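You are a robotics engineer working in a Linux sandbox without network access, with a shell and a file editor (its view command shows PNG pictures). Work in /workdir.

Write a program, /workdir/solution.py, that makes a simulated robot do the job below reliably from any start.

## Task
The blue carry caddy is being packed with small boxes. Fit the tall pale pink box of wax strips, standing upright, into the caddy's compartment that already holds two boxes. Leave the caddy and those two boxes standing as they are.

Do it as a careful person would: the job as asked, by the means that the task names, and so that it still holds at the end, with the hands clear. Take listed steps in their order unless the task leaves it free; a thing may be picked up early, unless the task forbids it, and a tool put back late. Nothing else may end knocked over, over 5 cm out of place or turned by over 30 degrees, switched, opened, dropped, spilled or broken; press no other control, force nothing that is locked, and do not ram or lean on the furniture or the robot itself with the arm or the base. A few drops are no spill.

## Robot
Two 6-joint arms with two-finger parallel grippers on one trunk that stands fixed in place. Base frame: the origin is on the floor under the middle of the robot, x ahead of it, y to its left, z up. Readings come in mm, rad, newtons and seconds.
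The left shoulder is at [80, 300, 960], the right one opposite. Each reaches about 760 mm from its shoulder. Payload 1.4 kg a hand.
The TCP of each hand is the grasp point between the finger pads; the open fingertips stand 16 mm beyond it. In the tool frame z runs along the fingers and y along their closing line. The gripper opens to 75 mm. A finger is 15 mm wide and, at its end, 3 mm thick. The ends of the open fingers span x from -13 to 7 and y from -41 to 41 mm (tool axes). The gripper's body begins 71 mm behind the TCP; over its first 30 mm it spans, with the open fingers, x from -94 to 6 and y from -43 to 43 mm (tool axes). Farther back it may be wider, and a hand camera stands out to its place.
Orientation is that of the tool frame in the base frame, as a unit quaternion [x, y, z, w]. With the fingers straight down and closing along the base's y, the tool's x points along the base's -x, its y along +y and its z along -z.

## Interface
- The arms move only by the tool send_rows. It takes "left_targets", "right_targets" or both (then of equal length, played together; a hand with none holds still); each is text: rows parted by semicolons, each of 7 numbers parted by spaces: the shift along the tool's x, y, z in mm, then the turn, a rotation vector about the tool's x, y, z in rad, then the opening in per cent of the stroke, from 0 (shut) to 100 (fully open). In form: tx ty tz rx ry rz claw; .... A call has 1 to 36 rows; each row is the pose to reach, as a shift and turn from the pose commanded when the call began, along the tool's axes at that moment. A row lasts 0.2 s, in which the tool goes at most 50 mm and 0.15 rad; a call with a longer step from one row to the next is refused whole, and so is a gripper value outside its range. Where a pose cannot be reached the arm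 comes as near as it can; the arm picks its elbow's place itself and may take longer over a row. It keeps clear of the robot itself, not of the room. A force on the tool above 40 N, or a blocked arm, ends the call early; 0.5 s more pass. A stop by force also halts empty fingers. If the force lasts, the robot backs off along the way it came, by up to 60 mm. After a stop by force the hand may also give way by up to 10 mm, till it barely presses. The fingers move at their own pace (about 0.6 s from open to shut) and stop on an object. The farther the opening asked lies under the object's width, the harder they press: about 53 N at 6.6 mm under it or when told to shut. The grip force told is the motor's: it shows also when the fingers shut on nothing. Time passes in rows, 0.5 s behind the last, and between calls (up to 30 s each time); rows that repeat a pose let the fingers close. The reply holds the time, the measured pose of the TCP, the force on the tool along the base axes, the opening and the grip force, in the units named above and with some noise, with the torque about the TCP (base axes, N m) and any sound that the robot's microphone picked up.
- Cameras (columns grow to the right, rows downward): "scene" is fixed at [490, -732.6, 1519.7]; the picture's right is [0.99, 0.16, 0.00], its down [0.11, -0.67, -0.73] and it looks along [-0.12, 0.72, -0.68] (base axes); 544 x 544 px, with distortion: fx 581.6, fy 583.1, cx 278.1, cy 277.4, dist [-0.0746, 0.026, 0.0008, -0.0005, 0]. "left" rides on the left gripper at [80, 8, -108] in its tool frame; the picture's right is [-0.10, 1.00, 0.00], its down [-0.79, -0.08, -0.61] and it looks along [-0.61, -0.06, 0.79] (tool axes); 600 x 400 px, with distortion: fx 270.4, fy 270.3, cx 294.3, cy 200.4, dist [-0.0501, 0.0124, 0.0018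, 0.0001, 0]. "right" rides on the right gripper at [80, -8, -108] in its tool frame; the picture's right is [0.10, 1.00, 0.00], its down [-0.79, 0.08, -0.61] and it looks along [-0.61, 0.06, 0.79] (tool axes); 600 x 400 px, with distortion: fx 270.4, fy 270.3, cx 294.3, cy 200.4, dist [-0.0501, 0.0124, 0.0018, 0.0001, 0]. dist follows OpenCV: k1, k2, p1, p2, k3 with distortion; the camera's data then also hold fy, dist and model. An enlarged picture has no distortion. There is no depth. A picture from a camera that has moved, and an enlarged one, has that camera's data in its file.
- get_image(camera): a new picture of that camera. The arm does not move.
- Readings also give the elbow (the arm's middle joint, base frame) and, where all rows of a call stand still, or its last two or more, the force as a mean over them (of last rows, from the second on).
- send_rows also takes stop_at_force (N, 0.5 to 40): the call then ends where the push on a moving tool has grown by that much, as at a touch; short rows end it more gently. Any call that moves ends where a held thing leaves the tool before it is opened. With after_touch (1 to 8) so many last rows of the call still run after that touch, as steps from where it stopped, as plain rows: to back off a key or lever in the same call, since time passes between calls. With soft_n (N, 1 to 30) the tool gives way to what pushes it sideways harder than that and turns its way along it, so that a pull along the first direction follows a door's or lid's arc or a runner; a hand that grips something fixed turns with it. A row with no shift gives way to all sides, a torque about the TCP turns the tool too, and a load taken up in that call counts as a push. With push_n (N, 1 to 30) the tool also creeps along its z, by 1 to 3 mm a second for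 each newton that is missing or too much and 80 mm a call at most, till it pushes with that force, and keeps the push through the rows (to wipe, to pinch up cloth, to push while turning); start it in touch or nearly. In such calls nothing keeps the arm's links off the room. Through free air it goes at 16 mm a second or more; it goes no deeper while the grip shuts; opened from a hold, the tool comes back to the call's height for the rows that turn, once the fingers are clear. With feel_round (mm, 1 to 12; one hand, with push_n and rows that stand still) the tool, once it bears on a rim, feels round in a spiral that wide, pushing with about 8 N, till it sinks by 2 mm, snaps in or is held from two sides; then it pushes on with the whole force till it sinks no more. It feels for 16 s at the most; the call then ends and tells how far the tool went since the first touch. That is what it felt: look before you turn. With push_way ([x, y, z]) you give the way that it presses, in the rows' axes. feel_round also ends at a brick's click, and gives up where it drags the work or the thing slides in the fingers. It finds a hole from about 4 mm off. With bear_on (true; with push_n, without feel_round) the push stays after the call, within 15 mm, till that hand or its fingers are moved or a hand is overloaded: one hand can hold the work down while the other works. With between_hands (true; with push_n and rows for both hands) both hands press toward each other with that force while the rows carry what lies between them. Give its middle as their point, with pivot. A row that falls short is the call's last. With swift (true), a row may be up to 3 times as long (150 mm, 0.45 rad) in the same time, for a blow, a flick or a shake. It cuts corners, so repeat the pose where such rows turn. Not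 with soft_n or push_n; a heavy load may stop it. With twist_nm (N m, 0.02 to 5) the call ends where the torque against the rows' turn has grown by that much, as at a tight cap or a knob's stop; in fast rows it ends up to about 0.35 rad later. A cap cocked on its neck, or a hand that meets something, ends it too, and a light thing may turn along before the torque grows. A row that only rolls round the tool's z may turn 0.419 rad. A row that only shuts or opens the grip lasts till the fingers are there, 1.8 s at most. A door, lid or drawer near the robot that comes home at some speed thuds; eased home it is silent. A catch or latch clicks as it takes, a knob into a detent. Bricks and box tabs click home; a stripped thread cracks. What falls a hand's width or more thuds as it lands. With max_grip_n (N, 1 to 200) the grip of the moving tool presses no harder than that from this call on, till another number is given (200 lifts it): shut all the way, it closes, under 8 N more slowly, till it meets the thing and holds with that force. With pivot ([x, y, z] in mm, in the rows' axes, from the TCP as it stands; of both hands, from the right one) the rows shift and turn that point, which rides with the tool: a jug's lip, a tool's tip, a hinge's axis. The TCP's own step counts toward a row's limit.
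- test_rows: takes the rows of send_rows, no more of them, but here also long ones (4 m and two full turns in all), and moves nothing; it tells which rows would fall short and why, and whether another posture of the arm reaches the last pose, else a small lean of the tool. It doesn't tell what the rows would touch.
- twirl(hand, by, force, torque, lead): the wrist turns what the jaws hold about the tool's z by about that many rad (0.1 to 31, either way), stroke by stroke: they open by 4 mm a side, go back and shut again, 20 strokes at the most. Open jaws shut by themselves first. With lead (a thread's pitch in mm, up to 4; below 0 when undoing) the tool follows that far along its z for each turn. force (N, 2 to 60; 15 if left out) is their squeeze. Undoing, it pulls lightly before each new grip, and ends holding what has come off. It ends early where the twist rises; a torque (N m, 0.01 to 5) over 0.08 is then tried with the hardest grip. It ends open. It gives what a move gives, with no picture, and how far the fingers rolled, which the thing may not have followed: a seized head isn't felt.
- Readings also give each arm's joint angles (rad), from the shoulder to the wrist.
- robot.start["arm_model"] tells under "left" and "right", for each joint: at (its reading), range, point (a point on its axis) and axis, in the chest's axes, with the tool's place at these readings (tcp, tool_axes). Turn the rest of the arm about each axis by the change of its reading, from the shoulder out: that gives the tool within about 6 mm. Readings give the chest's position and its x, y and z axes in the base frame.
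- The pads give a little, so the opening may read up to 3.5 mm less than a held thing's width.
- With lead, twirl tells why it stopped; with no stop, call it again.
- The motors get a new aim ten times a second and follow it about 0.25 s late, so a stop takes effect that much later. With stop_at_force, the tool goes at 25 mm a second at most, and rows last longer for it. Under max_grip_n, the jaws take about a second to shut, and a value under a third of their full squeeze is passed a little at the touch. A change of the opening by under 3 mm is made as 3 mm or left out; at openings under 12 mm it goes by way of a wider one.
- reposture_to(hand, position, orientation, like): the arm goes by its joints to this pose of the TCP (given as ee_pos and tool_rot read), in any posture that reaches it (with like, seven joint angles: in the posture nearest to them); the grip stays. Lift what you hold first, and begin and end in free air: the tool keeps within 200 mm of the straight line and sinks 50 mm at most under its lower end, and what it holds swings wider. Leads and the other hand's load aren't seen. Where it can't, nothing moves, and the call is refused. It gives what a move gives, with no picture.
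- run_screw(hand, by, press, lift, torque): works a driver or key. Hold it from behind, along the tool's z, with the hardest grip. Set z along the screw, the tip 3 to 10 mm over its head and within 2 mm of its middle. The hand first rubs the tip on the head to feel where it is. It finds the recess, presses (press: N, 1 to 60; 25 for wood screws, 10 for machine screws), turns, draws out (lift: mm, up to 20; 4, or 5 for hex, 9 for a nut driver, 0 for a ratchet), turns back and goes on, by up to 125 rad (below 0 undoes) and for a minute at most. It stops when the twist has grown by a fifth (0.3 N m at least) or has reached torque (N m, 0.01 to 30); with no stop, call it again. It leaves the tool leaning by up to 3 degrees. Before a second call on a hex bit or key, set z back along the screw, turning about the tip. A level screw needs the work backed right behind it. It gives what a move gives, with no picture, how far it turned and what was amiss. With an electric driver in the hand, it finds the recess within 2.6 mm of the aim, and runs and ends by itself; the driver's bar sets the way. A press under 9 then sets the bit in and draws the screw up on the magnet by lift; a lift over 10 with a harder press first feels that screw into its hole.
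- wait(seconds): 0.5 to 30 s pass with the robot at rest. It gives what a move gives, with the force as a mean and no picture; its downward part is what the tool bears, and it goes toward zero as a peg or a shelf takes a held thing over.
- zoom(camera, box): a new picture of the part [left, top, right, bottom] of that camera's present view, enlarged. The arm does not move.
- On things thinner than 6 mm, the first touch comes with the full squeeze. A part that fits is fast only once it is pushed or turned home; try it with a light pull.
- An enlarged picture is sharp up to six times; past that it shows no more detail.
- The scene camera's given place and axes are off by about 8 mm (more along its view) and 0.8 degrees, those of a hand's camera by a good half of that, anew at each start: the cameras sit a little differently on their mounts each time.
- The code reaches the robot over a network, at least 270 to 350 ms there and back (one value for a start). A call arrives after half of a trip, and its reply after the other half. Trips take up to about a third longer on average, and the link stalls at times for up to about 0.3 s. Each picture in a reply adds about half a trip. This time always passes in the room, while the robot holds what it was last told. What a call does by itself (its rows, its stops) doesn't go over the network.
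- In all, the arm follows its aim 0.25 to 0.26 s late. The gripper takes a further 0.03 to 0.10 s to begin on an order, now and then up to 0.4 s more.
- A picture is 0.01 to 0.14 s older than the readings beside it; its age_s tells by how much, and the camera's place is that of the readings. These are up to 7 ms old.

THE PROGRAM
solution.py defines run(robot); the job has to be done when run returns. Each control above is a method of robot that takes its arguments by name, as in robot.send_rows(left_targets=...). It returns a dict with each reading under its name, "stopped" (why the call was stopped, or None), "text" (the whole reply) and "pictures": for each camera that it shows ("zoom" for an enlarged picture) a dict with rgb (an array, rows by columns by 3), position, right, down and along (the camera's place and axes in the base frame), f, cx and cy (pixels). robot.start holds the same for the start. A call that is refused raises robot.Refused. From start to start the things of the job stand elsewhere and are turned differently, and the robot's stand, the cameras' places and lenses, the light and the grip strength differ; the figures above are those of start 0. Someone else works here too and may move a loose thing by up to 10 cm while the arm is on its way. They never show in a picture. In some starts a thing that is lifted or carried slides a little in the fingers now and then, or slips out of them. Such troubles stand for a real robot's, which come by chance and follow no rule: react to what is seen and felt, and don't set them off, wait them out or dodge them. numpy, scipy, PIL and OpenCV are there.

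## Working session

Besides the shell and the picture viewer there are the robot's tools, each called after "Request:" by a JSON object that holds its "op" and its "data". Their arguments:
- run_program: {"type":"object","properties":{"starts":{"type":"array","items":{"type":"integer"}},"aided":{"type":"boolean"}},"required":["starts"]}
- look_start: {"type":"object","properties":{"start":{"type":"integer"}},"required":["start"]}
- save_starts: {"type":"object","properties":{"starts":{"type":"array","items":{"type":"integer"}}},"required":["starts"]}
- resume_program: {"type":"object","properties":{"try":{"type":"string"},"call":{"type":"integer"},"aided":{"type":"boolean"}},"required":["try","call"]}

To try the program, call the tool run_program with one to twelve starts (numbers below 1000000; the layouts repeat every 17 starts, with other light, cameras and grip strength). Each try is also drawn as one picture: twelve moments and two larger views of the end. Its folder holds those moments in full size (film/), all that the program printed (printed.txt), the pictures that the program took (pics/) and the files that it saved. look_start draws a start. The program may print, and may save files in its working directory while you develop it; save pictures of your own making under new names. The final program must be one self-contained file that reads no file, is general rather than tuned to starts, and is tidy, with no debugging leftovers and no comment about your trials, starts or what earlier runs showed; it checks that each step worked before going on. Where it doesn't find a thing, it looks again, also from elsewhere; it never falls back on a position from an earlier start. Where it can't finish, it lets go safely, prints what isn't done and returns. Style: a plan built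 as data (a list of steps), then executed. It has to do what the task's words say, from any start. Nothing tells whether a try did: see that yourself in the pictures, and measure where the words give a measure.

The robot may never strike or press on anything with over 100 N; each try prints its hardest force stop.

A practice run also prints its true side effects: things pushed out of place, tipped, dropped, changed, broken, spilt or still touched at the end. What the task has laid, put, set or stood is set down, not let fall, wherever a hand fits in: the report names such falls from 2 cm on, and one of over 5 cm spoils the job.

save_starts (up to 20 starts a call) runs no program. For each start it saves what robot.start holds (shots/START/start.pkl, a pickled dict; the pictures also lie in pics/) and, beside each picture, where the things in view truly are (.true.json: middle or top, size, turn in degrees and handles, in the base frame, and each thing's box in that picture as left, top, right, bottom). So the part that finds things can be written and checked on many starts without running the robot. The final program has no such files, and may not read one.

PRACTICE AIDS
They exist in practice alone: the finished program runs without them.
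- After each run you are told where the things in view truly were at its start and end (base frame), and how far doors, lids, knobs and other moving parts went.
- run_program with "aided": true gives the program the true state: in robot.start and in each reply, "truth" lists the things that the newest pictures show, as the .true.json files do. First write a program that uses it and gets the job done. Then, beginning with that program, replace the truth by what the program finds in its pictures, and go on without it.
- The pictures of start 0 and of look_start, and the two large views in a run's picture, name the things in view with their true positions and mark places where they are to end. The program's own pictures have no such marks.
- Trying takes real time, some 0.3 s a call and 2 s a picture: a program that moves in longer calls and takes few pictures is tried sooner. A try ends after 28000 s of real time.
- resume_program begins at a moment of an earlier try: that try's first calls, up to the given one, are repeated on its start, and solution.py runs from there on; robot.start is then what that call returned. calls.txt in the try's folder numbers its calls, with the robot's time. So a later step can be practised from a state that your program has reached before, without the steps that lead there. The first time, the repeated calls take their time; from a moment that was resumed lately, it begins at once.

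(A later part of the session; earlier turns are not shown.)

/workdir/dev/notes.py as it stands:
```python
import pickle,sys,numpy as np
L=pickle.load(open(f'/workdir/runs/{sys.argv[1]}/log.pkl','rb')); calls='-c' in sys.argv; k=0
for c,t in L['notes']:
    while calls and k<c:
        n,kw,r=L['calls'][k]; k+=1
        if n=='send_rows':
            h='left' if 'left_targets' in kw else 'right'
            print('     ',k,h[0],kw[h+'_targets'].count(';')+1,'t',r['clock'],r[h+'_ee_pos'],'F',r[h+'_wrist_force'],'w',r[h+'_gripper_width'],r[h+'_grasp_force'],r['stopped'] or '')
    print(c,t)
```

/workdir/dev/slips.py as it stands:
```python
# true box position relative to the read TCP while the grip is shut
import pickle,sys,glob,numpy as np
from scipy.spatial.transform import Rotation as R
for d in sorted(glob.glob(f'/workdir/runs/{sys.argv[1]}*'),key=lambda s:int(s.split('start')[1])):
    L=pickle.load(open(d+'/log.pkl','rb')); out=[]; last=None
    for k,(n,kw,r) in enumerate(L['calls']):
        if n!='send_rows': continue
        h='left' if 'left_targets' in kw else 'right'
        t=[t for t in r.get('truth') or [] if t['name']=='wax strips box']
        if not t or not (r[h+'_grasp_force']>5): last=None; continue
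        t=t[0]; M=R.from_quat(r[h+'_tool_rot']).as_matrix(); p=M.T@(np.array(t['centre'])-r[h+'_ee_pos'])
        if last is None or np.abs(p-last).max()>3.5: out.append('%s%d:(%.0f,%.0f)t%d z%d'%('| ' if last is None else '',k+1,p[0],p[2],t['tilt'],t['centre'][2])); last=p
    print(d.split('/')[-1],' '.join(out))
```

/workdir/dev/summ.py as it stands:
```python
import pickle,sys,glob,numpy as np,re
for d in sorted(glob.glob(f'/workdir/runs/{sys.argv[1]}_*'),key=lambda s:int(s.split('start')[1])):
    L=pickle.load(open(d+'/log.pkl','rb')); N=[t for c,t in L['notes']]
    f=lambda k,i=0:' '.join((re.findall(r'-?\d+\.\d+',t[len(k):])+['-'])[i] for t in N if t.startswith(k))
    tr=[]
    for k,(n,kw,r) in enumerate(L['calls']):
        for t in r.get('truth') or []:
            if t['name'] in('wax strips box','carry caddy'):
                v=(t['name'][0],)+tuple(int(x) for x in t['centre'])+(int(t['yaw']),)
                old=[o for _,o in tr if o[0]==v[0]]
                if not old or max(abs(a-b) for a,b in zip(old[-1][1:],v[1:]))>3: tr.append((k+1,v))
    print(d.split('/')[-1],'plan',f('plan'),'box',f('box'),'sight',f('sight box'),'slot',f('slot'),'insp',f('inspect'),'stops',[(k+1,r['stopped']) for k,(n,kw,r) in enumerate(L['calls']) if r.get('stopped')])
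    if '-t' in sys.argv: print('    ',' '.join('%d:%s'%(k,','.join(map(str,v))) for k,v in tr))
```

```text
truly, at the end (base frame, mm): wax strips box middle [547.0, -227.0, 921.0], turned 0.0 degrees; caddy top [542.0, -230.0, 854.0], turned -90.0 degrees; spray bottle trigger middle [520.0, 487.0, 1075.0], turned to -0.0 degrees (shut 0.0, open 20.0); spray bottle middle [520.0, 450.0, 985.0], turned -90.0 degrees; tumble dryer power button middle [312.0, -210.0, 760.0], slid to -0.0 (shut 0.0, open 2.0); washing machine start button middle [332.0, 325.0, 760.0], slid to -0.0 (shut 0.0, open 2.0); washing machine power button middle [332.0, 430.0, 760.0], slid to -0.0 (shut 0.0, open 2.0); tumble dryer start button middle [312.0, -315.0, 760.0], slid to -0.0 (shut 0.0, open 2.0); cotton buds box middle [542.0, -340.0, 896.0], turned -90.0 degrees; cotton buds box middle [542.0, -120.0, 896.0], turned -90.0 degrees; tumble dryer program dial middle [304.0, -55.0, 776.0], turned to 0.0 degrees (shut 0.0, open 315.0); carry caddy middle [600.0, -230.0, 955.0], turned -90.0 degrees; washing machine program dial middle [324.0, 585.0, 776.0], turned to 0.0 degrees (shut 0.0, open 315.0); tumble dryer water tank middle [386.0, 128.0, 768.0], slid to 0.0 (shut 0.0, open 200.0)
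truly, parts that move: tumble dryer start button slides from 0 (shut) to 2 (open) mm: -0 at the start, -0 to -0 on the way, -0 at the end; washing machine start button slides from 0 (shut) to 2 (open) mm: -0 at the start, -0 to -0 on the way, -0 at the end; tumble dryer power button slides from 0 (shut) to 2 (open) mm: -0 at the start, -0 to -0 on the way, -0 at the end; washing machine power button slides from 0 (shut) to 2 (open) mm: -0 at the start, -0 to -0 on the way, -0 at the end; tumble dryer water tank slides from 0 (shut) to 200 (open) mm: 0 at the start, 0 to 0 on the way, 0 at the end; tumble dryer program dial turns from 0 (shut) to 315 (open) degrees: 0 at the start, 0 to 0 on the way, 0 at the end; spray bottle trigger turns from 0 (shut) to 20 (open) degrees: -0 at the start, -0 to -0 on the way, -0 at the end; washing machine program dial turns from 0 (shut) to 315 (open) degrees: 0 at the start, 0 to 0 on the way, 0 at the end
Done: the box of wax strips stands between the two boxes in the caddy.

start 48: the program ran to its end; ended at 99 s after 45 calls; force stops 0; side effects: none; picture: runs/011_start48/film.png
truly, at the start (base frame, mm): wax strips box middle [415.0, 255.0, 917.0], turned 148.0 degrees; caddy top [414.0, -70.0, 854.0], turned -90.0 degrees; washing machine start button middle [332.0, 375.0, 760.0], slid to -0.0 (shut 0.0, open 2.0); washing machine power button middle [332.0, 480.0, 760.0], slid to -0.0 (shut 0.0, open 2.0); spray bottle middle [520.0, 500.0, 985.0], turned -90.0 degrees; tumble dryer start button middle [312.0, -265.0, 760.0], slid to -0.0 (shut 0.0, open 2.0); cotton buds box middle [414.0, -180.0, 896.0], turned -90.0 degrees; contact lenses box middle [526.0, 210.0, 875.0], turned -90.0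 degrees; tumble dryer water tank middle [386.0, 178.0, 768.0], slid to 0.0 (shut 0.0, open 200.0); washing machine program dial middle [324.0, 635.0, 776.0], turned to 0.0 degrees (shut 0.0, open 315.0); spray bottle trigger middle [520.0, 537.0, 1075.0], turned to -0.0 degrees (shut 0.0, open 20.0); tumble dryer power button middle [312.0, -160.0, 760.0], slid to -0.0 (shut 0.0, open 2.0); carry caddy middle [473.0, -70.0, 955.0], turned -90.0 degrees; cotton buds box middle [414.0, 40.0, 896.0], turned -90.0 degrees; squeegee middle [600.0, 750.0, 862.0], turned -90.0 degrees; tumble dryer program dial middle [304.0, -5.0, 776.0], turned to 0.0 degrees (shut 0.0, open 315.0)
truly, at the end (base frame, mm): wax strips box middle [414.0, -68.0, 921.0], turned -179.0 degrees; cotton buds box middle [415.0, -180.0, 896.0], turned -90.0 degrees; spray bottle trigger middle [520.0, 537.0, 1075.0], turned to -0.0 degrees (shut 0.0, open 20.0); carry caddy middle [473.0, -70.0, 955.0], turned -90.0 degrees; spray bottle middle [520.0, 500.0, 985.0], turned -90.0 degrees; tumble dryer start button middle [312.0, -265.0, 760.0], slid to -0.0 (shut 0.0, open 2.0); tumble dryer power button middle [312.0, -160.0, 760.0], slid to -0.0 (shut 0.0, open 2.0); washing machine start button middle [332.0, 375.0, 760.0], slid to -0.0 (shut 0.0, open 2.0); washing machine power button middle [332.0, 480.0, 760.0], slid to -0.0 (shut 0.0, open 2.0); cotton buds box middle [415.0, 40.0, 896.0], turned -90.0 degrees; contact lenses box middle [526.0, 210.0, 875.0], turned -90.0 degrees; tumble dryer program dial middle [304.0, -5.0, 776.0], turned to 0.0 degrees (shut 0.0, open 315.0); tumble dryer water tank middle [386.0, 178.0, 768.0], slid to 0.0 (shut 0.0, open 200.0); washing machine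 program dial middle [324.0, 635.0, 776.0], turned to 0.0 degrees (shut 0.0, open 315.0)
truly, parts that move: washing machine start button slides from 0 (shut) to 2 (open) mm: -0 at the start, -0 to -0 on the way, -0 at the end; washing machine power button slides from 0 (shut) to 2 (open) mm: -0 at the start, -0 to -0 on the way, -0 at the end; tumble dryer start button slides from 0 (shut) to 2 (open) mm: -0 at the start, -0 to -0 on the way, -0 at the end; tumble dryer water tank slides from 0 (shut) to 200 (open) mm: 0 at the start, 0 to 0 on the way, 0 at the end; washing machine program dial turns from 0 (shut) to 315 (open) degrees: 0 at the start, 0 to 0 on the way, 0 at the end; spray bottle trigger turns from 0 (shut) to 20 (open) degrees: -0 at the start, -0 to -0 on the way, -0 at the end; tumble dryer power button slides from 0 (shut) to 2 (open) mm: -0 at the start, -0 to -0 on the way, -0 at the end; tumble dryer program dial turns from 0 (shut) to 315 (open) degrees: 0 at the start, 0 to 0 on the way, 0 at the end
Done: the box of wax strips stands between the two boxes in the caddy.

start 49: the program ran to its end; ended at 90 s after 41 calls; force stops 0; side effects: none; picture: runs/011_start49/film.png
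truly, at the start (base frame, mm): wax strips box middle [444.0, 120.0, 917.0], turned 23.0 degrees; caddy top [571.0, -120.0, 854.0], turned -90.0 degrees; spray bottle middle [470.0, 450.0, 985.0], turned -90.0 degrees; cotton buds box middle [571.0, -230.0, 896.0], turned -90.0 degrees; tumble dryer start button middle [262.0, -315.0, 760.0], slid to -0.0 (shut 0.0, open 2.0); tumble dryer water tank middle [336.0, 128.0, 768.0], slid to 0.0 (shut 0.0, open 200.0); carry caddy middle [630.0, -120.0, 955.0], turned -90.0 degrees; tumble dryer program dial middle [254.0, -55.0, 776.0], turned to 0.0 degrees (shut 0.0, open 315.0); contact lenses box middle [683.0, 160.0, 875.0], turned -90.0 degrees; washing machine program dial middle [274.0, 585.0, 776.0], turned to 0.0 degrees (shut 0.0, open 315.0); cotton buds box middle [571.0, -10.0, 896.0], turned -90.0 degrees; squeegee middle [550.0, 700.0, 862.0], turned -90.0 degrees
truly, at the end (base frame, mm): wax strips box middle [573.0, -121.0, 921.0], turned 0.0 degrees; caddy top [572.0, -120.0, 854.0], turned -90.0 degrees; spray bottle trigger middle [470.0, 487.0, 1075.0], turned to -0.0 degrees (shut 0.0, open 20.0); spray bottle middle [470.0, 450.0, 985.0], turned -90.0 degrees; washing machine start button middle [282.0, 325.0, 760.0], slid to -0.0 (shut 0.0, open 2.0); washing machine power button middle [282.0, 430.0, 760.0], slid to -0.0 (shut 0.0, open 2.0); tumble dryer power button middle [262.0, -210.0, 760.0], slid to -0.0 (shut 0.0, open 2.0); tumble dryer start button middle [262.0, -315.0, 760.0], slid to -0.0 (shut 0.0, open 2.0); cotton buds box middle [572.0, -230.0, 896.0], turned -90.0 degrees; tumble dryer program dial middle [254.0, -55.0, 776.0], turned to 0.0 degrees (shut 0.0, open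 315.0); washing machine program dial middle [274.0, 585.0, 776.0], turned to 0.0 degrees (shut 0.0, open 315.0); tumble dryer water tank middle [336.0, 128.0, 768.0], slid to 0.0 (shut 0.0, open 200.0); carry caddy middle [630.0, -120.0, 955.0], turned -90.0 degrees; cotton buds box middle [572.0, -10.0, 896.0], turned -90.0 degrees
truly, parts that move: tumble dryer start button slides from 0 (shut) to 2 (open) mm: -0 at the start, -0 to -0 on the way, -0 at the end; tumble dryer water tank slides from 0 (shut) to 200 (open) mm: 0 at the start, 0 to 0 on the way, 0 at the end; tumble dryer program dial turns from 0 (shut) to 315 (open) degrees: 0 at the start, 0 to 0 on the way, 0 at the end; washing machine program dial turns from 0 (shut) to 315 (open) degrees: 0 at the start, 0 to 0 on the way, 0 at the end; tumble dryer power button slides from 0 (shut) to 2 (open) mm: -0 at the start, -0 to -0 on the way, -0 at the end; spray bottle trigger turns from 0 (shut) to 20 (open) degrees: -0 at the start, -0 to -0 on the way, -0 at the end; washing machine start button slides from 0 (shut) to 2 (open) mm: -0 at the start, -0 to -0 on the way, -0 at the end; washing machine power button slides from 0 (shut) to 2 (open) mm: -0 at the start, -0 to -0 on the way, -0 at the end
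Done: the box of wax strips stands between the two boxes in the caddy.

start 50: the program ran to its end; ended at 363 s after 184 calls; force stops 0; side effects: carton tipped; picture: runs/011_start50/film.png
truly, at the start (base frame, mm): wax strips box middle [453.0, 171.0, 917.0], turned 159.0 degrees; caddy top [413.0, -120.0, 854.0], turned -90.0 degrees; spray bottle middle [470.0, 450.0, 985.0], turned -90.0 degrees; cotton buds box middle [413.0, -230.0, 896.0], turned -90.0 degrees; contact lenses box middle [525.0, 160.0, 875.0], turned -90.0 degrees; tumble dryer water tank middle [336.0, 128.0, 768.0], slid to 0.0 (shut 0.0, open 200.0); carry caddy middle [472.0, -120.0, 955.0], turned -90.0 degrees; cotton buds box middle [413.0, -10.0, 896.0], turned -90.0 degrees; washing machine program dial middle [274.0, 585.0, 776.0], turned to 0.0 degrees (shut 0.0, open 315.0); tumble dryer program dial middle [254.0, -55.0, 776.0], turned to 0.0 degrees (shut 0.0, open 315.0)
truly, at the end (base frame, mm): wax strips box middle [413.0, 146.0, 887.0], turned 91.0 degrees; caddy top [414.0, -120.0, 854.0], turned -90.0 degrees; spray bottle trigger middle [470.0, 487.0, 1075.0], turned to -0.0 degrees (shut 0.0, open 20.0); cotton buds box middle [414.0, -230.0, 896.0], turned -90.0 degrees; spray bottle middle [470.0, 450.0, 985.0], turned -90.0 degrees; carry caddy middle [472.0, -120.0, 955.0], turned -90.0 degrees; contact lenses box middle [545.0, 155.0, 875.0], turned -91.0 degrees; tumble dryer water tank middle [336.0, 128.0, 768.0], slid to 0.0 (shut 0.0, open 200.0); cotton buds box middle [414.0, -10.0, 896.0], turned -90.0 degrees; washing machine program dial middle [274.0, 585.0, 776.0], turned to 0.0 degrees (shut 0.0, open 315.0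); tumble dryer program dial middle [254.0, -55.0, 776.0], turned to 0.0 degrees (shut 0.0, open 315.0)
truly, parts that move: tumble dryer water tank slides from 0 (shut) to 200 (open) mm: 0 at the start, 0 to 0 on the way, 0 at the end; washing machine program dial turns from 0 (shut) to 315 (open) degrees: 0 at the start, 0 to 0 on the way, 0 at the end; tumble dryer program dial turns from 0 (shut) to 315 (open) degrees: 0 at the start, 0 to 0 on the way, 0 at the end; tumble dryer start button slides from 0 (shut) to 2 (open) mm: -0 at the start, -0 to -0 on the way, -0 at the end; tumble dryer power button slides from 0 (shut) to 2 (open) mm: -0 at the start, -0 to -0 on the way, -0 at the end; spray bottle trigger turns from 0 (shut) to 20 (open) degrees: -0 at the start, -0 to -0 on the way, -0 at the end; washing machine start button slides from 0 (shut) to 2 (open) mm: -0 at the start, -0 to -0 on the way, -0 at the end; washing machine power button slides from 0 (shut) to 2 (open) mm: -0 at the start, -0 to -0 on the way, -0 at the end
Could not keep hold of the box: the box has slid too far in the fingers.
Could not lift the box: the left arm was stopped: stopped in row 10 (left hand): the held thing left the tool; the commanded pose is now the measured one.
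Could not carry it over the gap: the left arm does not get where it should.
Could not carry it over the gap: the left arm does not get where it should.
Could not lower the box: the left arm does not get where it should.
Could not find the caddy and the box: the caddy, with the box standing beside it, is not to be seen.
Could not find the caddy and the box: the caddy, with the box standing beside it, is not to be seen.
Could not find the caddy and the box: the caddy, with the box standing beside it, is not to be seen.
Not done: the box of wax strips is not seen to stand in the caddy's gap.

start 51: the program ran to its end; ended at 85 s after 43 calls; force stops 0; side effects: none; picture: runs/011_start51/film.png
truly, at the start (base frame, mm): wax strips box middle [411.0, 9.0, 917.0], turned 164.0 degrees; caddy top [541.0, -201.0, 854.0], turned -90.0 degrees; tumble dryer start button middle [312.0, -315.0, 760.0], slid to -0.0 (shut 0.0, open 2.0); washing machine start button middle [332.0, 325.0, 760.0], slid to -0.0 (shut 0.0, open 2.0); tumble dryer power button middle [312.0, -210.0, 760.0], slid to -0.0 (shut 0.0, open 2.0); washing machine power button middle [332.0, 430.0, 760.0], slid to -0.0 (shut 0.0, open 2.0); spray bottle middle [520.0, 450.0, 985.0], turned -90.0 degrees; tumble dryer water tank middle [386.0, 128.0, 768.0], slid to 0.0 (shut 0.0, open 200.0); cotton buds box middle [541.0, -311.0, 896.0], turned -90.0 degrees; tumble dryer program dial middle [304.0, -55.0, 776.0], turned to 0.0 degrees (shut 0.0, open 315.0); spray bottle trigger middle [520.0, 487.0, 1075.0], turned to -0.0 degrees (shut 0.0, open 20.0); carry caddy middle [600.0, -201.0, 955.0], turned -90.0 degrees; cotton buds box middle [541.0, -91.0, 896.0],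 turned -90.0 degrees; contact lenses box middle [653.0, 79.0, 875.0], turned -90.0 degrees
truly, at the end (base frame, mm): wax strips box middle [547.0, -198.0, 921.0], turned 179.0 degrees; caddy top [542.0, -201.0, 854.0], turned -90.0 degrees; spray bottle trigger middle [520.0, 487.0, 1075.0], turned to -0.0 degrees (shut 0.0, open 20.0); spray bottle middle [520.0, 450.0, 985.0], turned -90.0 degrees; tumble dryer power button middle [312.0, -210.0, 760.0], slid to -0.0 (shut 0.0, open 2.0); washing machine power button middle [332.0, 430.0, 760.0], slid to -0.0 (shut 0.0, open 2.0); washing machine start button middle [332.0, 325.0, 760.0], slid to -0.0 (shut 0.0, open 2.0); cotton buds box middle [542.0, -311.0, 896.0], turned -90.0 degrees; tumble dryer start button middle [312.0, -315.0, 760.0], slid to -0.0 (shut 0.0, open 2.0); cotton buds box middle [542.0, -91.0, 896.0], turned -90.0 degrees; tumble dryer program dial middle [304.0, -55.0, 776.0], turned to 0.0 degrees (shut 0.0, open 315.0); carry caddy middle [600.0, -201.0, 955.0], turned -90.0 degrees; washing machine program dial middle [324.0, 585.0, 776.0], turned to 0.0 degrees (shut 0.0, open 315.0); tumble dryer water tank middle [386.0, 128.0, 768.0], slid to 0.0 (shut 0.0, open 200.0)
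truly, parts that move: tumble dryer start button slides from 0 (shut) to 2 (open) mm: -0 at the start, -0 to -0 on the way, -0 at the end; washing machine start button slides from 0 (shut) to 2 (open) mm: -0 at the start, -0 to -0 on the way, -0 at the end; tumble dryer power button slides from 0 (shut) to 2 (open) mm: -0 at the start, -0 to -0 on the way, -0 at the end; washing machine power button slides from 0 (shut) to 2 (open) mm: -0 at the start, -0 to -0 on the way, -0 at the end; tumble dryer water tank slides from 0 (shut) to 200 (open) mm: 0 at the start, 0 to 0 on the way, 0 at the end; tumble dryer program dial turns from 0 (shut) to 315 (open) degrees: 0 at the start, 0 to 0 on the way, 0 at the end; spray bottle trigger turns from 0 (shut) to 20 (open) degrees: -0 at the start, -0 to -0 on the way, -0 at the end; washing machine program dial turns from 0 (shut) to 315 (open) degrees: 0 at the start, 0 to 0 on the way, 0 at the end
Done: the box of wax strips stands between the two boxes in the caddy.

start 52: the program ran to its end; ended at 86 s after 40 calls; force stops 0; side effects: none; picture: runs/011_start52/film.png
truly, at the start (base frame, mm): wax strips box middle [418.0, 120.0, 917.0], turned 69.0 degrees; tumble dryer start button middle [262.0, -315.0, 760.0], slid to -0.0 (shut 0.0, open 2.0); tumble dryer power button middle [262.0, -210.0, 760.0], slid to -0.0 (shut 0.0, open 2.0); spray bottle middle [470.0, 450.0, 985.0], turned -90.0 degrees; tumble dryer water tank middle [336.0, 128.0, 768.0], slid to 0.0 (shut 0.0, open 200.0); cotton buds box middle [534.0, -230.0, 896.0], turned -90.0 degrees; tumble dryer program dial middle [254.0, -55.0, 776.0], turned to 0.0 degrees (shut 0.0, open 315.0); contact lenses box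 middle [646.0, 160.0, 875.0], turned -90.0 degrees; cotton buds box middle [534.0, -10.0, 896.0], turned -90.0 degrees; carry caddy middle [593.0, -120.0, 955.0], turned -90.0 degrees
truly, at the end (base frame, mm): wax strips box middle [537.0, -114.0, 921.0], turned 19.0 degrees; spray bottle trigger middle [470.0, 487.0, 1075.0], turned to -0.0 degrees (shut 0.0, open 20.0); spray bottle middle [470.0, 450.0, 985.0], turned -90.0 degrees; cotton buds box middle [535.0, -230.0, 896.0], turned -90.0 degrees; washing machine start button middle [282.0, 325.0, 760.0], slid to -0.0 (shut 0.0, open 2.0); washing machine power button middle [282.0, 430.0, 760.0], slid to -0.0 (shut 0.0, open 2.0); tumble dryer power button middle [262.0, -210.0, 760.0], slid to -0.0 (shut 0.0, open 2.0); tumble dryer start button middle [262.0, -315.0, 760.0], slid to -0.0 (shut 0.0, open 2.0); tumble dryer program dial middle [254.0, -55.0, 776.0], turned to 0.0 degrees (shut 0.0, open 315.0); washing machine program dial middle [274.0, 585.0, 776.0], turned to 0.0 degrees (shut 0.0, open 315.0); carry caddy middle [593.0, -120.0, 955.0], turned -90.0 degrees; cotton buds box middle [535.0, -10.0, 896.0], turned -90.0 degrees; tumble dryer water tank middle [336.0, 128.0, 768.0], slid to 0.0 (shut 0.0, open 200.0)
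truly, parts that move: tumble dryer start button slides from 0 (shut) to 2 (open) mm: -0 at the start, -0 to -0 on the way, -0 at the end; tumble dryer power button slides from 0 (shut) to 2 (open) mm: -0 at the start, -0 to -0 on the way, -0 at the end; tumble dryer water tank slides from 0 (shut) to 200 (open) mm: 0 at the start, 0 to 0 on the way, 0 at the end; tumble dryer program dial turns from 0 (shut) to 315 (open) degrees: 0 at the start, 0 to 0 on the way, 0 at the end; spray bottle trigger turns from 0 (shut) to 20 (open) degrees: -0 at the start, -0 to -0 on the way, -0 at the end; washing machine start button slides from 0 (shut) to 2 (open) mm: -0 at the start, -0 to -0 on the way, -0 at the end; washing machine power button slides from 0 (shut) to 2 (open) mm: -0 at the start, -0 to -0 on the way, -0 at the end; washing machine program dial turns from 0 (shut) to 315 (open) degrees: 0 at the start, 0 to 0 on the way, 0 at the end
Done: the box of wax strips stands between the two boxes in the caddy.

start 53: the program ran to its end; ended at 85 s after 40 calls; force stops 0; side effects: none; picture: runs/011_start53/film.png
truly, at the start (base frame, mm): wax strips box middle [411.0, 75.0, 917.0], turned 26.0 degrees; caddy top [503.0, -170.0, 854.0], turned -90.0 degrees; washing machine start button middle [382.0, 275.0, 760.0], slid to -0.0 (shut 0.0, open 2.0); tumble dryer power button middle [362.0, -260.0, 760.0], slid to -0.0 (shut 0.0, open 2.0); washing machine power button middle [382.0, 380.0, 760.0], slid to -0.0 (shut 0.0, open 2.0); tumble dryer start button middle [362.0, -365.0, 760.0], slid to -0.0 (shut 0.0, open 2.0); cotton buds box middle [503.0, -280.0, 896.0], turned -90.0 degrees; spray bottle middle [570.0, 400.0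, 985.0], turned -90.0 degrees; tumble dryer program dial middle [354.0, -105.0, 776.0], turned to 0.0 degrees (shut 0.0, open 315.0); tumble dryer water tank middle [436.0, 78.0, 768.0], slid to 0.0 (shut 0.0, open 200.0); washing machine program dial middle [374.0, 535.0, 776.0], turned to 0.0 degrees (shut 0.0, open 315.0); carry caddy middle [562.0, -170.0, 955.0], turned -90.0 degrees; contact lenses box middle [615.0, 110.0, 875.0], turned -90.0 degrees; cotton buds box middle [503.0, -60.0, 896.0], turned -90.0 degrees; washing machine soap drawer middle [465.0, 716.0, 770.0], slid to 0.0 (shut 0.0, open 200.0); squeegee middle [650.0, 650.0, 862.0], turned -90.0 degrees
truly, at the end (base frame, mm): wax strips box middle [507.0, -168.0, 921.0], turned 0.0 degrees; caddy top [504.0, -170.0, 854.0], turned -90.0 degrees; spray bottle trigger middle [570.0, 437.0, 1075.0], turned to -0.0 degrees (shut 0.0, open 20.0); cotton buds box middle [504.0, -280.0, 896.0], turned -90.0 degrees; spray bottle middle [570.0, 400.0, 985.0], turned -90.0 degrees; cotton buds box middle [504.0, -60.0, 896.0], turned -90.0 degrees; carry caddy middle [562.0, -170.0, 955.0], turned -90.0 degrees; washing machine power button middle [382.0, 380.0, 760.0], slid to -0.0 (shut 0.0, open 2.0); tumble dryer power button middle [362.0, -260.0, 760.0], slid to -0.0 (shut 0.0, open 2.0); tumble dryer program dial middle [354.0, -105.0, 776.0], turned to 0.0 degrees (shut 0.0, open 315.0); washing machine program dial middle [374.0, 535.0, 776.0], turned to 0.0 degrees (shut 0.0, open 315.0); washing machine start button middle [382.0, 275.0, 760.0], slid to -0.0 (shut 0.0, open 2.0); tumble dryer start button middle [362.0, -365.0, 760.0], slid to -0.0 (shut 0.0, open 2.0)
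truly, parts that move: washing machine start button slides from 0 (shut) to 2 (open) mm: -0 at the start, -0 to -0 on the way, -0 at the end; tumble dryer power button slides from 0 (shut) to 2 (open) mm: -0 at the start, -0 to -0 on the way, -0 at the end; washing machine power button slides from 0 (shut) to 2 (open) mm: -0 at the start, -0 to -0 on the way, -0 at the end; tumble dryer start button slides from 0 (shut) to 2 (open) mm: -0 at the start, -0 to -0 on the way, -0 at the end; tumble dryer program dial turns from 0 (shut) to 315 (open) degrees: 0 at the start, 0 to 0 on the way, 0 at the end; tumble dryer water tank slides from 0 (shut) to 200 (open) mm: 0 at the start, 0 to 0 on the way, 0 at the end; washing machine program dial turns from 0 (shut) to 315 (open) degrees: 0 at the start, 0 to 0 on the way, 0 at the end; washing machine soap drawer slides from 0 (shut) to 200 (open) mm: 0 at the start, 0 to 0 on the way, 0 at the end
Done: the box of wax strips stands between the two boxes in the caddy.

start 54: the program ran to its end; ended at 155 s after 71 calls; force stops 0; side effects: none; picture: runs/011_start54/film.png
truly, at the start (base frame, mm): wax strips box middle [368.0, 223.0, 917.0], turned -19.0 degrees; caddy top [574.0, -120.0, 854.0], turned -90.0 degrees; spray bottle middle [470.0, 450.0, 985.0], turned -90.0 degrees; cotton buds box middle [574.0, -230.0, 896.0], turned -90.0 degrees; tumble dryer water tank middle [336.0, 128.0, 768.0], slid to 0.0 (shut 0.0, open 200.0); spray bottle trigger middle [470.0, 487.0, 1075.0], turned to -0.0 degrees (shut 0.0, open 20.0); carry caddy middle [633.0, -120.0, 955.0], turned -90.0 degrees; tumble dryer program dial middle [254.0, -55.0, 776.0], turned to 0.0 degrees (shut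 0.0, open 315.0); contact lenses box middle [686.0, 160.0, 875.0], turned -90.0 degrees; cotton buds box middle [574.0, -10.0, 896.0], turned -90.0 degrees; squeegee middle [550.0, 700.0, 862.0], turned -90.0 degrees
truly, at the end (base frame, mm): wax strips box middle [575.0, -118.0, 921.0], turned -1.0 degrees; spray bottle trigger middle [470.0, 487.0, 1075.0], turned to -0.0 degrees (shut 0.0, open 20.0); spray bottle middle [470.0, 450.0, 985.0], turned -90.0 degrees; tumble dryer power button middle [262.0, -210.0, 760.0], slid to -0.0 (shut 0.0, open 2.0); washing machine power button middle [282.0, 430.0, 760.0], slid to -0.0 (shut 0.0, open 2.0); washing machine start button middle [282.0, 325.0, 760.0], slid to -0.0 (shut 0.0, open 2.0); tumble dryer start button middle [262.0, -315.0, 760.0], slid to -0.0 (shut 0.0, open 2.0); cotton buds box middle [574.0, -230.0, 896.0], turned -90.0 degrees; tumble dryer program dial middle [254.0, -55.0, 776.0], turned to 0.0 degrees (shut 0.0, open 315.0); washing machine program dial middle [274.0, 585.0, 776.0], turned to 0.0 degrees (shut 0.0, open 315.0); tumble dryer water tank middle [336.0, 128.0, 768.0], slid to 0.0 (shut 0.0, open 200.0); carry caddy middle [633.0, -120.0, 955.0], turned -90.0 degrees; cotton buds box middle [574.0, -10.0, 896.0], turned -90.0 degrees
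truly, parts that move: tumble dryer water tank slides from 0 (shut) to 200 (open) mm: 0 at the start, 0 to 0 on the way, 0 at the end; spray bottle trigger turns from 0 (shut) to 20 (open) degrees: -0 at the start, -0 to -0 on the way, -0 at the end; tumble dryer program dial turns from 0 (shut) to 315 (open) degrees: 0 at the start, 0 to 0 on the way, 0 at the end; tumble dryer start button slides from 0 (shut) to 2 (open) mm: -0 at the start, -0 to -0 on the way, -0 at the end; tumble dryer power button slides from 0 (shut) to 2 (open) mm: -0 at the start, -0 to -0 on the way, -0 at the end; washing machine start button slides from 0 (shut) to 2 (open) mm: -0 at the start, -0 to -0 on the way, -0 at the end; washing machine power button slides from 0 (shut) to 2 (open) mm: -0 at the start, -0 to -0 on the way, -0 at the end; washing machine program dial turns from 0 (shut) to 315 (open) degrees: 0 at the start, 0 to 0 on the way, 0 at the end
Done: the box of wax strips stands between the two boxes in the caddy.

start 56: the program ran to its end; ended at 160 s after 71 calls; force stops 0; side effects: none; picture: runs/011_start56/film.png
truly, at the start (base frame, mm): wax strips box middle [540.0, 151.0, 917.0], turned -160.0 degrees; caddy top [625.0, -170.0, 854.0], turned -90.0 degrees; washing machine start button middle [332.0, 275.0, 760.0], slid to -0.0 (shut 0.0, open 2.0); washing machine power button middle [332.0, 380.0, 760.0], slid to -0.0 (shut 0.0, open 2.0); spray bottle middle [520.0, 400.0, 985.0], turned -90.0 degrees; cotton buds box middle [625.0, -280.0, 896.0], turned -90.0 degrees; tumble dryer program dial middle [304.0, -105.0, 776.0], turned to 0.0 degrees (shut 0.0, open 315.0); tumble dryer water tank middle [386.0, 78.0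, 768.0], slid to 0.0 (shut 0.0, open 200.0); spray bottle trigger middle [520.0, 437.0, 1075.0], turned to -0.0 degrees (shut 0.0, open 20.0); carry caddy middle [684.0, -170.0, 955.0], turned -90.0 degrees; cotton buds box middle [625.0, -60.0, 896.0], turned -90.0 degrees; contact lenses box middle [737.0, 110.0, 875.0], turned -90.0 degrees; squeegee middle [600.0, 650.0, 862.0], turned -90.0 degrees
truly, at the end (base frame, mm): wax strips box middle [634.0, -166.0, 921.0], turned -171.0 degrees; caddy top [625.0, -170.0, 854.0], turned -90.0 degrees; spray bottle trigger middle [520.0, 437.0, 1075.0], turned to -0.0 degrees (shut 0.0, open 20.0); spray bottle middle [520.0, 400.0, 985.0], turned -90.0 degrees; tumble dryer power button middle [312.0, -260.0, 760.0], slid to -0.0 (shut 0.0, open 2.0); washing machine power button middle [332.0, 380.0, 760.0], slid to -0.0 (shut 0.0, open 2.0); tumble dryer program dial middle [304.0, -105.0, 776.0], turned to 0.0 degrees (shut 0.0, open 315.0); washing machine start button middle [332.0, 275.0, 760.0], slid to -0.0 (shut 0.0, open 2.0); washing machine program dial middle [324.0, 535.0, 776.0], turned to 0.0 degrees (shut 0.0, open 315.0); tumble dryer start button middle [312.0, -365.0, 760.0], slid to -0.0 (shut 0.0, open 2.0); cotton buds box middle [625.0, -280.0, 896.0], turned -90.0 degrees; cotton buds box middle [625.0, -60.0, 896.0], turned -90.0 degrees
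truly, parts that move: washing machine start button slides from 0 (shut) to 2 (open) mm: -0 at the start, -0 to -0 on the way, -0 at the end; washing machine power button slides from 0 (shut) to 2 (open) mm: -0 at the start, -0 to -0 on the way, -0 at the end; tumble dryer program dial turns from 0 (shut) to 315 (open) degrees: 0 at the start, 0 to 0 on the way, 0 at the end; tumble dryer water tank slides from 0 (shut) to 200 (open) mm: 0 at the start, 0 to 0 on the way, 0 at the end; spray bottle trigger turns from 0 (shut) to 20 (open) degrees: -0 at the start, -0 to -0 on the way, -0 at the end; tumble dryer power button slides from 0 (shut) to 2 (open) mm: -0 at the start, -0 to -0 on the way, -0 at the end; tumble dryer start button slides from 0 (shut) to 2 (open) mm: -0 at the start, -0 to -0 on the way, -0 at the end; washing machine program dial turns from 0 (shut) to 315 (open) degrees: 0 at the start, 0 to 0 on the way, 0 at the end
Done: the box of wax strips stands between the two boxes in the caddy.
```

```bash
cd /workdir/dev && python slips.py 011; python summ.py 011 -t | grep -A1 start50 | cut -c1-1500; python notes.py 011_start50 -c | grep -v -e ' -- ' -e ' caddy (' | sed -n '12,200p' | cut -c1-140 | awk '{$1=$1};1' | head -135
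```

```text
011_start34 | 59:(15,18)t1 z918 63:(23,18)t8 z1061
011_start44 | 23:(15,24)t0 z918 | 49:(21,20)t0 z918 53:(21,23)t6 z1074
011_start46 | 39:(41,8)t0 z918 41:(45,12)t5 z1050 43:(48,16)t3 z1080 45:(58,19)t1 z1053 51:(54,21)t2 z981 53:(54,21)t1 z933
011_start47 | 23:(35,3)t0 z917 27:(33,2)t3 z1067
011_start48 | 23:(28,15)t0 z917 27:(28,22)t4 z1074 34:(28,23)t2 z949
011_start49 | 21:(33,22)t0 z918 25:(33,22)t1 z1065
011_start50 | 24:(28,14)t0 z918 26:(52,36)t12 z1032 | 54:(28,13)t0 z918 | 74:(26,14)t0 z918 76:(48,27)t1 z1042 78:(52,31)t2 z1064 84:(48,26)t4 z1063 86:(50,31)t1 z935 | 107:(27,15)t0 z917 109:(34,20)t1 z1059 111:(38,24)t6 z1063 116:(33,20)t5 z1063
011_start51 | 23:(18,19)t0 z918 27:(28,19)t6 z1061
011_start52 | 21:(27,19)t0 z918 25:(27,22)t2 z1065 29:(31,27)t1 z974
011_start53 | 21:(23,28)t1 z918 25:(21,29)t1 z1071
011_start54 | 23:(-0,24)t0 z918 29:(-4,24)t3 z937 | 50:(37,16)t0 z918 54:(35,16)t3 z1066
011_start56 | 23:(15,29)t0 z918 | 52:(36,14)t0 z917 63:(34,13)t1 z936
011_start50 plan 0.85 0.85 0.85 0.85 box 0.99 1.07 0.80 0.78 0.35 0.31 0.14 0.30 0.30 0.14 0.31 0.31 0.12 sight 0.33 0.37 0.39 0.33 0.38 0.36 0.34 0.37 0.35 0.34 0.37 0.37 slot 219.46 insp  stops [(56, 'stopped in row 10 (left hand): the held thing left the tool; the commanded pose is now the measured one')]
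     1:w,453,171,917,159 1:c,472,-120,955,-90 24:w,454,173,918,163 26:w,457,170,1032,162 29:w,466,166,1075,163 31:w,445,170,1069,157 33:w,444,174,933,157 34:w,446,174,921,157 36:w,449,173,917,157 56:w,468,162,917,164 76:w,468,161,1042,164 78:w,358,-98,1064,159 80:w,381,-113,1074,159 82:w,381,-112,1069,159 84:w,460,160,1063,165 86:w,468,162,935,165 87:w,469,162,918,165 109:w,475,162,1059,164 111:w,353,-98,1063,159 113:w,392,-114,1080,159 116:w,468,161,1063,164 118:w,494,154,964,164 120:w,413,145,888,91
14 r 8 t 31.5 [266.1, -377.2, 1084.5] F [-1.4, 3.1, -2.9] w 8.6 0.1
15 l 7 t 33.8 [275.8, 235.9, 1091.9] F [-2.2, 2.1, -3.2] w 7.8 0.1
16 l 2 t 35.2 [276.9, 235.3, 1092.2] F [0.0, 1.8, -0.9] w 64.2 0.0
17 l 6 t 37.2 [376.4, 204.8, 1037.1] F [0.5, -1.0, 1.9] w 64.2 0.2
18 sight box 0.33 (0.90 113) (0.94 289) [-0.2 1.5 -0. -0. 0. 0.9] [-0.3 0.2 2.3 0.5 0.3 -0.6]
19 l 6 t 40.6 [417.8, 186.2, 984.4] F [-0.5, 0.6, 1.6] w 64.2 0.0
20 sight box 0.37 (0.99 143) (0.82 244) [ 1.6 1.1 0. -0. 0. 3.9] [ 0.6 1.4 -0.6 0.1 0.2 0.2]
21 l 7 t 44.0 [449.6, 175.4, 938.3] F [-2.7, 1.2, -0.6] w 64.2 0.1
22 l 2 t 45.3 [456.8, 172.3, 948.7] F [-2.7, 1.0, -0.9] w 64.2 0.1
23 sight box 0.39 (0.88 79) (0.84 137) [ 3.6 -1.6 0. -0. 0. -0.3] [-0.1 0.4 -2.4 -0.5 0.6 -0.2]
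24 l 2 t 50.4 [457.3, 171.5, 949.5] F [-2.1, 1.8, 0.1] w 24.4 11.6
25 load (0.98 55) [ 2.4 0.2 -0.8 0. 1.6 0. ] [-3.76 -0.16 30.25] 1.65
26 l 12 t 54.5 [455.7, 172.0, 1095.0] F [-2.1, 0.7, -5.7] w 24.4 11.9
27 load (0.95 72) [ 22.1 0.1 24.1 0. -12.8 -0.1] [ 2.24 -0.33 63.05] -11.16
28 load (0.96 72) [ 0.1 0. -0.1 -0. 0. -0.1] [ 2.32 -0.37 63.04] -11.14
29 l 4 t 58.0 [473.2, 166.0, 1137.6] F [-5.9, 2.5, -7.3] w 24.4 11.6
30 load (0.93 73) [-0.9 0.2 0.9 0. 0.2 0.1] [ 0.8 -0.56 63.09] -10.92
31 l 3 t 60.3 [453.7, 170.6, 1131.8] F [2.4, -1.6, 1.5] w 24.4 12.0
32 load (0.96 73) [ 0.7 -0.2 -0.9 0.1 0.1 -0.1] [ 1.84 -0.47 62.94] -10.85
33 l 15 t 65.0 [452.0, 172.7, 995.4] F [3.3, -1.1, 1.7] w 24.4 11.5
34 l 6 t 67.0 [453.3, 172.7, 984.0] F [-0.2, -1.2, 0.8] w 24.4 11.3
35 l 6 t 69.1 [455.9, 172.1, 980.5] F [-0.6, -0.8, 3.0] w 24.4 11.1
35 down [ 1.3 0.9 -1.6 -1.7 -4. -0.3]
36 l 2 t 70.5 [455.1, 172.3, 978.1] F [-1.5, -0.6, 1.8] w 64.5 0.0
37 l 10 t 73.3 [379.6, 203.4, 1054.0] F [0.0, -1.1, -1.8] w 64.5 0.1
38 l 6 t 75.4 [275.0, 234.0, 1093.0] F [-0.8, 2.0, -2.9] w 64.5 0.2
39 l 2 t 80.6 [274.9, 234.6, 1094.5] F [-0.9, 1.6, -1.6] w 10.7 0.0
40 r 7 t 83.3 [268.1, -230.7, 1086.6] F [-1.9, -1.6, -3.7] w 8.6 0.1
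41 r 2 t 84.5 [268.1, -230.7, 1086.7] F [-1.8, -0.6, -2.0] w 8.6 0.1
44 caddy 0.94
44 box 1.07 (0.39 0.23 0.45)
44 plan 0.85 True left 55.00 39.00
45 r 7 t 93.9 [271.9, -376.5, 1087.9] F [-0.5, 1.5, -1.3] w 8.6 0.0
46 l 2 t 95.8 [275.1, 234.9, 1094.9] F [0.0, -1.2, 1.5] w 64.2 0.0
47 l 6 t 97.8 [370.8, 207.3, 1036.4] F [1.1, -1.3, 1.2] w 64.2 0.1
48 sight box 0.33 (0.89 114) (0.95 318) [-0. 1.6 -0. -0. 0. 2.3] [ 0.4 0.5 2.3 0.5 0.2 -0.4]
49 l 6 t 101.1 [413.5, 192.7, 986.3] F [0.8, 1.2, 2.1] w 64.2 0.1
50 sight box 0.38 (0.99 71) (0.86 252) [ 1.3 -1.4 -0. -0. 0. 0.1] [-0.3 2. 0.3 0.1 0.1 0.3]
51 l 7 t 104.5 [447.6, 173.8, 938.9] F [-4.0, 1.1, 0.1] w 64.2 0.0
52 l 2 t 105.8 [453.2, 172.3, 947.1] F [-3.0, 1.1, -0.7] w 64.2 0.0
53 sight box 0.36 (0.91 77) (0.66 172) [ 0.1 -1.7 -0. 0. 0. -0.2] [-1.4 0.4 -1. 0.1 0.1 0.2]
54 l 2 t 110.8 [453.9, 171.6, 948.2] F [-3.3, 0.5, -0.5] w 24.4 12.5
55 load (0.97 55) [ 0.8 -0.1 -0.2 -0.2 0.8 0.3] [-2.73 0.32 29.17] 1.10
56 l 12 t 114.8 [454.3, 172.6, 1073.8] F [-1.7, 1.7, -4.0] w 4.4 0.0 stopped in row 10 (left hand): the held thing left the tool; the
57 l 2 t 116.4 [454.4, 172.9, 1073.9] F [-0.4, 0.0, -1.4] w 63.7 0.1
58 l 9 t 119.0 [281.4, 230.6, 1086.5] F [0.4, -1.5, -1.7] w 63.7 0.1
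59 l 2 t 123.7 [280.7, 232.5, 1088.1] F [-1.1, -0.6, -1.8] w 9.4 0.2
60 r 7 t 125.9 [270.1, -227.6, 1086.3] F [-1.2, -2.8, -3.9] w 8.6 0.0
61 r 2 t 127.1 [270.1, -227.6, 1086.4] F [-1.2, -1.1, -3.0] w 8.6 0.0
64 caddy 0.93
64 box 0.80 (0.33 0.09 0.38)
64 plan 0.85 True left 55.00 39.00
65 r 7 t 136.7 [268.6, -376.1, 1086.6] F [-1.6, 2.8, -2.9] w 8.6 0.2
66 l 2 t 138.4 [280.8, 232.2, 1088.5] F [-1.7, 0.3, -1.6] w 64.5 0.0
67 l 7 t 140.6 [383.7, 188.3, 1039.3] F [-1.4, 2.1, -0.4] w 64.5 0.1
68 sight box 0.34 (0.93 113) (0.96 253) [-0.2 -0.6 -0. -0. 0. -0.4] [-0.7 3.5 3.9 0.8 0.3 -0. ]
69 l 7 t 143.9 [430.9, 173.0, 982.9] F [-0.6, -0.4, 1.8] w 64.5 0.1
70 sight box 0.37 (0.98 71) (0.84 202) [ 1.2 0.3 -0. -0. 0. -0.1] [ 0.8 -0.2 -1.3 0.1 0. -0.5]
71 l 7 t 147.1 [465.3, 165.9, 940.0] F [-4.4, 0.3, 0.5] w 64.5 0.0
72 l 2 t 148.3 [470.2, 162.9, 946.6] F [-2.3, 0.3, -0.3] w 64.5 0.1
73 sight box 0.35 (0.92 71) (0.78 112) [ 1.9 -1.3 0. -0. 0. 0.1] [ 0.3 0.7 -1.9 -0.3 0.1 -0.2]
74 l 2 t 153.4 [471.1, 162.1, 947.9] F [-1.9, -0.2, -0.8] w 24.4 11.3
75 load (0.97 51) [ 1.1 -0.1 -1.5 0.1 -2.2 -0.1] [-0.88 0.02 26.95] -1.91
76 l 12 t 157.4 [474.1, 160.6, 1096.6] F [-4.3, 2.1, -4.5] w 24.4 11.4
77 load (0.96 59) [22.3 0.2 14.2 0. -1.4 0. ] [ 2.44 -0.25 53.29] -3.28
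78 l 16 t 162.2 [365.7, -99.1, 1124.7] F [-1.9, 6.5, -4.3] w 24.4 11.7
79 load (0.93 59) [-1. -0.1 -0.2 0.1 -1.4 -0.1] [ 3.24 -0.27 52.36] -4.65
80 l 5 t 164.5 [391.3, -111.0, 1133.4] F [-1.5, 0.9, -0.8] w 24.4 11.9
81 load (0.94 60) [-1.1 -0.1 0.4 0.1 -1. -0.1] [ 3.12 -0.26 51.73] -5.62
82 l 2 t 166.6 [391.4, -110.7, 1128.6] F [-2.2, 3.6, -1.6] w 24.4 11.3
83 load (0.95 61) [-0.4 -0.1 0.1 0. -0.3 -0. ] [ 3.02 -0.25 51.52] -5.89
84 l 20 t 172.2 [472.7, 160.6, 1116.3] F [2.7, -2.3, 3.0] w 24.4 11.6
85 load (0.88 59) [ 1.7 0.3 -0.5 -0.1 1.3 0.2] [ 3.27 -0.33 52.57] -4.59
86 l 15 t 176.8 [475.1, 162.3, 993.7] F [0.1, -1.0, 0.4] w 24.4 11.6
87 l 6 t 178.8 [475.6, 162.1, 977.2] F [0.4, 0.2, 2.1] w 24.4 11.8
88 l 6 t 180.8 [478.3, 161.2, 975.9] F [0.4, -0.2, 3.0] w 24.4 11.8
88 down [ 5.8 -1. 3.3 -0.7 -1.9 0.1]
89 l 2 t 182.3 [477.9, 161.5, 973.8] F [-0.3, -0.9, 2.4] w 64.5 0.0
90 l 10 t 185.1 [397.0, 184.8, 1049.7] F [2.3, 1.0, -2.0] w 64.5 0.0
91 l 7 t 187.3 [279.9, 230.0, 1090.8] F [-0.5, -1.2, -2.9] w 64.5 0.1
92 l 2 t 192.5 [278.7, 230.3, 1091.5] F [0.8, -1.0, 0.9] w 10.4 0.0
93 r 7 t 194.7 [271.3, -228.9, 1086.0] F [-1.4, -0.7, -3.3] w 8.6 0.1
94 r 2 t 195.9 [271.3, -228.9, 1086.1] F [-2.7, -1.4, -2.0] w 8.6 0.1
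97 caddy 0.93
97 box 0.78 (0.34 0.06 0.38)
97 plan 0.85 True left 55.00 39.00
98 r 7 t 204.2 [270.1, -376.4, 1088.8] F [-1.3, 1.0, -1.3] w 8.6 0.1
99 l 2 t 205.8 [278.7, 230.5, 1092.0] F [1.1, -0.1, 0.2] w 64.5 0.1
100 l 7 t 208.0 [388.3, 190.6, 1039.9] F [0.1, 0.5, 2.0] w 64.5 0.0
101 sight box 0.34 (0.93 113) (0.94 245) [ 0.1 -0.3 -0. -0. 0. -0.4] [-1. 3.8 4.7 0.9 0.2 -0.1]
102 l 6 t 211.2 [434.7, 172.8, 983.7] F [0.4, -0.1, 1.4] w 64.5 0.1
103 sight box 0.37 (0.99 71) (0.83 202) [ 1.5 -0.4 0. -0. 0. -0.1] [ 0.7 0.3 -1. 0.1 0.1 -0.4]
104 l 7 t 214.5 [468.2, 163.3, 940.0] F [-4.4, 0.2, -0.8] w 64.5 0.1
105 l 2 t 215.7 [473.4, 162.1, 947.4] F [-1.6, -0.4, -0.3] w 64.5 0.1
106 sight box 0.37 (0.93 79) (0.77 110) [ 1.5 -0.8 -0. 0. 0. -0.4] [-0.1 0.3 -1.2 -0.2 0.2 -0.4]
107 l 2 t 220.8 [473.7, 162.2, 947.7] F [-1.6, -1.1, 0.4] w 24.4 11.9
108 load (0.96 57) [ 1.1 -0.1 -0.7 -0. -2.1 -0. ] [-1.41 0.07 28.81] -1.85
109 l 12 t 224.8 [478.5, 162.1, 1098.1] F [-2.3, 2.0, -3.0] w 24.4 12.2
110 load (0.95 63) [ 1.7 0.3 6.4 0.1 -7.4 -0.1] [-1.04 -0.27 34.41] -9.27
111 l 16 t 229.7 [360.9, -98.8, 1107.4] F [0.6, 1.0, -1.3] w 24.4 11.9
112 load (0.99 60) [ 3.3 -0.2 -0.3 0.1 4.1 -0.1] [-1.17 -0.18 36.62] -5.16
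113 l 6 t 232.1 [399.8, -110.0, 1123.0] F [-1.2, 1.0, 0.5] w 24.4 11.7
114 load (0.96 61) [ 0.4 0. -0.2 0. 0.3 0. ] [-0.96 -0.21 36.78] -4.84
115 load (0.96 60) [ 0. 0. -0. -0. 0.1 0. ] [-0.99 -0.2 36.8 ] -4.75
116 l 20 t 238.5 [475.1, 161.9, 1101.4] F [3.4, -1.0, 2.9] w 24.4 12.3
117 load (0.93 57) [ 1.1 0.2 -0.1 -0.1 1.8 0.2] [-1.39 -0.28 37.63] -2.95
118 l 15 t 243.1 [492.6, 157.0, 1005.0] F [1.4, -2.2, 5.3] w 24.4 11.4
119 l 6 t 245.2 [492.7, 157.1, 1005.1] F [1.4, -2.3, 5.7] w 24.4 12.4
120 l 2 t 246.6 [482.7, 160.7, 986.6] F [-0.7, -0.6, 1.3] w 64.5 0.0
121 l 10 t 249.4 [400.1, 184.1, 1058.1] F [0.3, 0.3, -2.2] w 64.5 0.0
122 l 7 t 251.7 [283.3, 231.6, 1090.2] F [-0.8, -1.8, -2.7] w 64.5 0.1
123 l 2 t 256.8 [281.8, 231.7, 1091.9] F [-0.6, -0.2, -1.5] w 10.4 0.1
124 r 7 t 259.6 [269.9, -228.9, 1087.9] F [-0.7, -2.1, -2.0] w 8.6 0.0
125 r 2 t 260.8 [269.9, -228.9, 1087.9] F [-1.2, -1.0, -2.7] w 8.6 0.2
128 caddy 0.94
128 box 0.35 (0.04 0.00 0.31)
129 l 5 t 268.4 [326.3, 160.0, 1086.9] F [-2.1, 2.0, -4.0] w 7.3 0.1
130 l 2 t 269.6 [326.4, 160.0, 1087.0] F [-1.7, 2.7, -3.1] w 7.3 0.2
131 r 5 t 271.4 [324.8, -147.2, 1088.7] F [0.9, -0.9, -1.3] w 8.6 0.1
132 r 2 t 272.6 [324.8, -147.1, 1088.7] F [0.6, -2.0, -1.8] w 8.6 0.0
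135 caddy 0.93
135 box 0.31 (0.00 0.00 0.31)
136 l 9 t 280.9 [315.6, 325.7, 1086.4] F [-1.9, -2.8, -2.1] w 7.3 0.0
137 l 2 t 282.2 [315.7, 325.7, 1086.5] F [-1.4, -1.6, -4.2] w 7.3 0.0
138 r 9 t 284.8 [301.1, -327.1, 1086.3] F [-1.9, 1.9, -0.2] w 8.6 0.1
139 r 2 t 286.0 [301.1, -327.0, 1086.4] F [-1.6, 1.7, -2.6] w 8.6 0.0
142 caddy 0.91
142 box 0.14 (-0.02 0.12 0.04)
143 l 6 t 293.9 [280.9, 233.7, 1090.2] F [3.0, 0.7, 2.1] w 7.3 0.0
144 l 2 t 295.1 [280.9, 233.6, 1090.2] F [1.6, 0.9, 0.9] w 7.3 0.1
145 r 6 t 297.1 [270.4, -226.6, 1088.3] F [0.2, -1.4, 1.0] w 8.6 0.0
146 r 2 t 298.3 [270.4, -226.6, 1088.3] F [0.5, 0.5, -0.2] w 8.6 0.0
149 caddy 0.93
149 box 0.30 (-0.00 0.00 0.31)
150 l 5 t 305.7 [330.5, 157.2, 1088.3] F [-1.8, 2.6, -3.9] w 7.3 0.0
```

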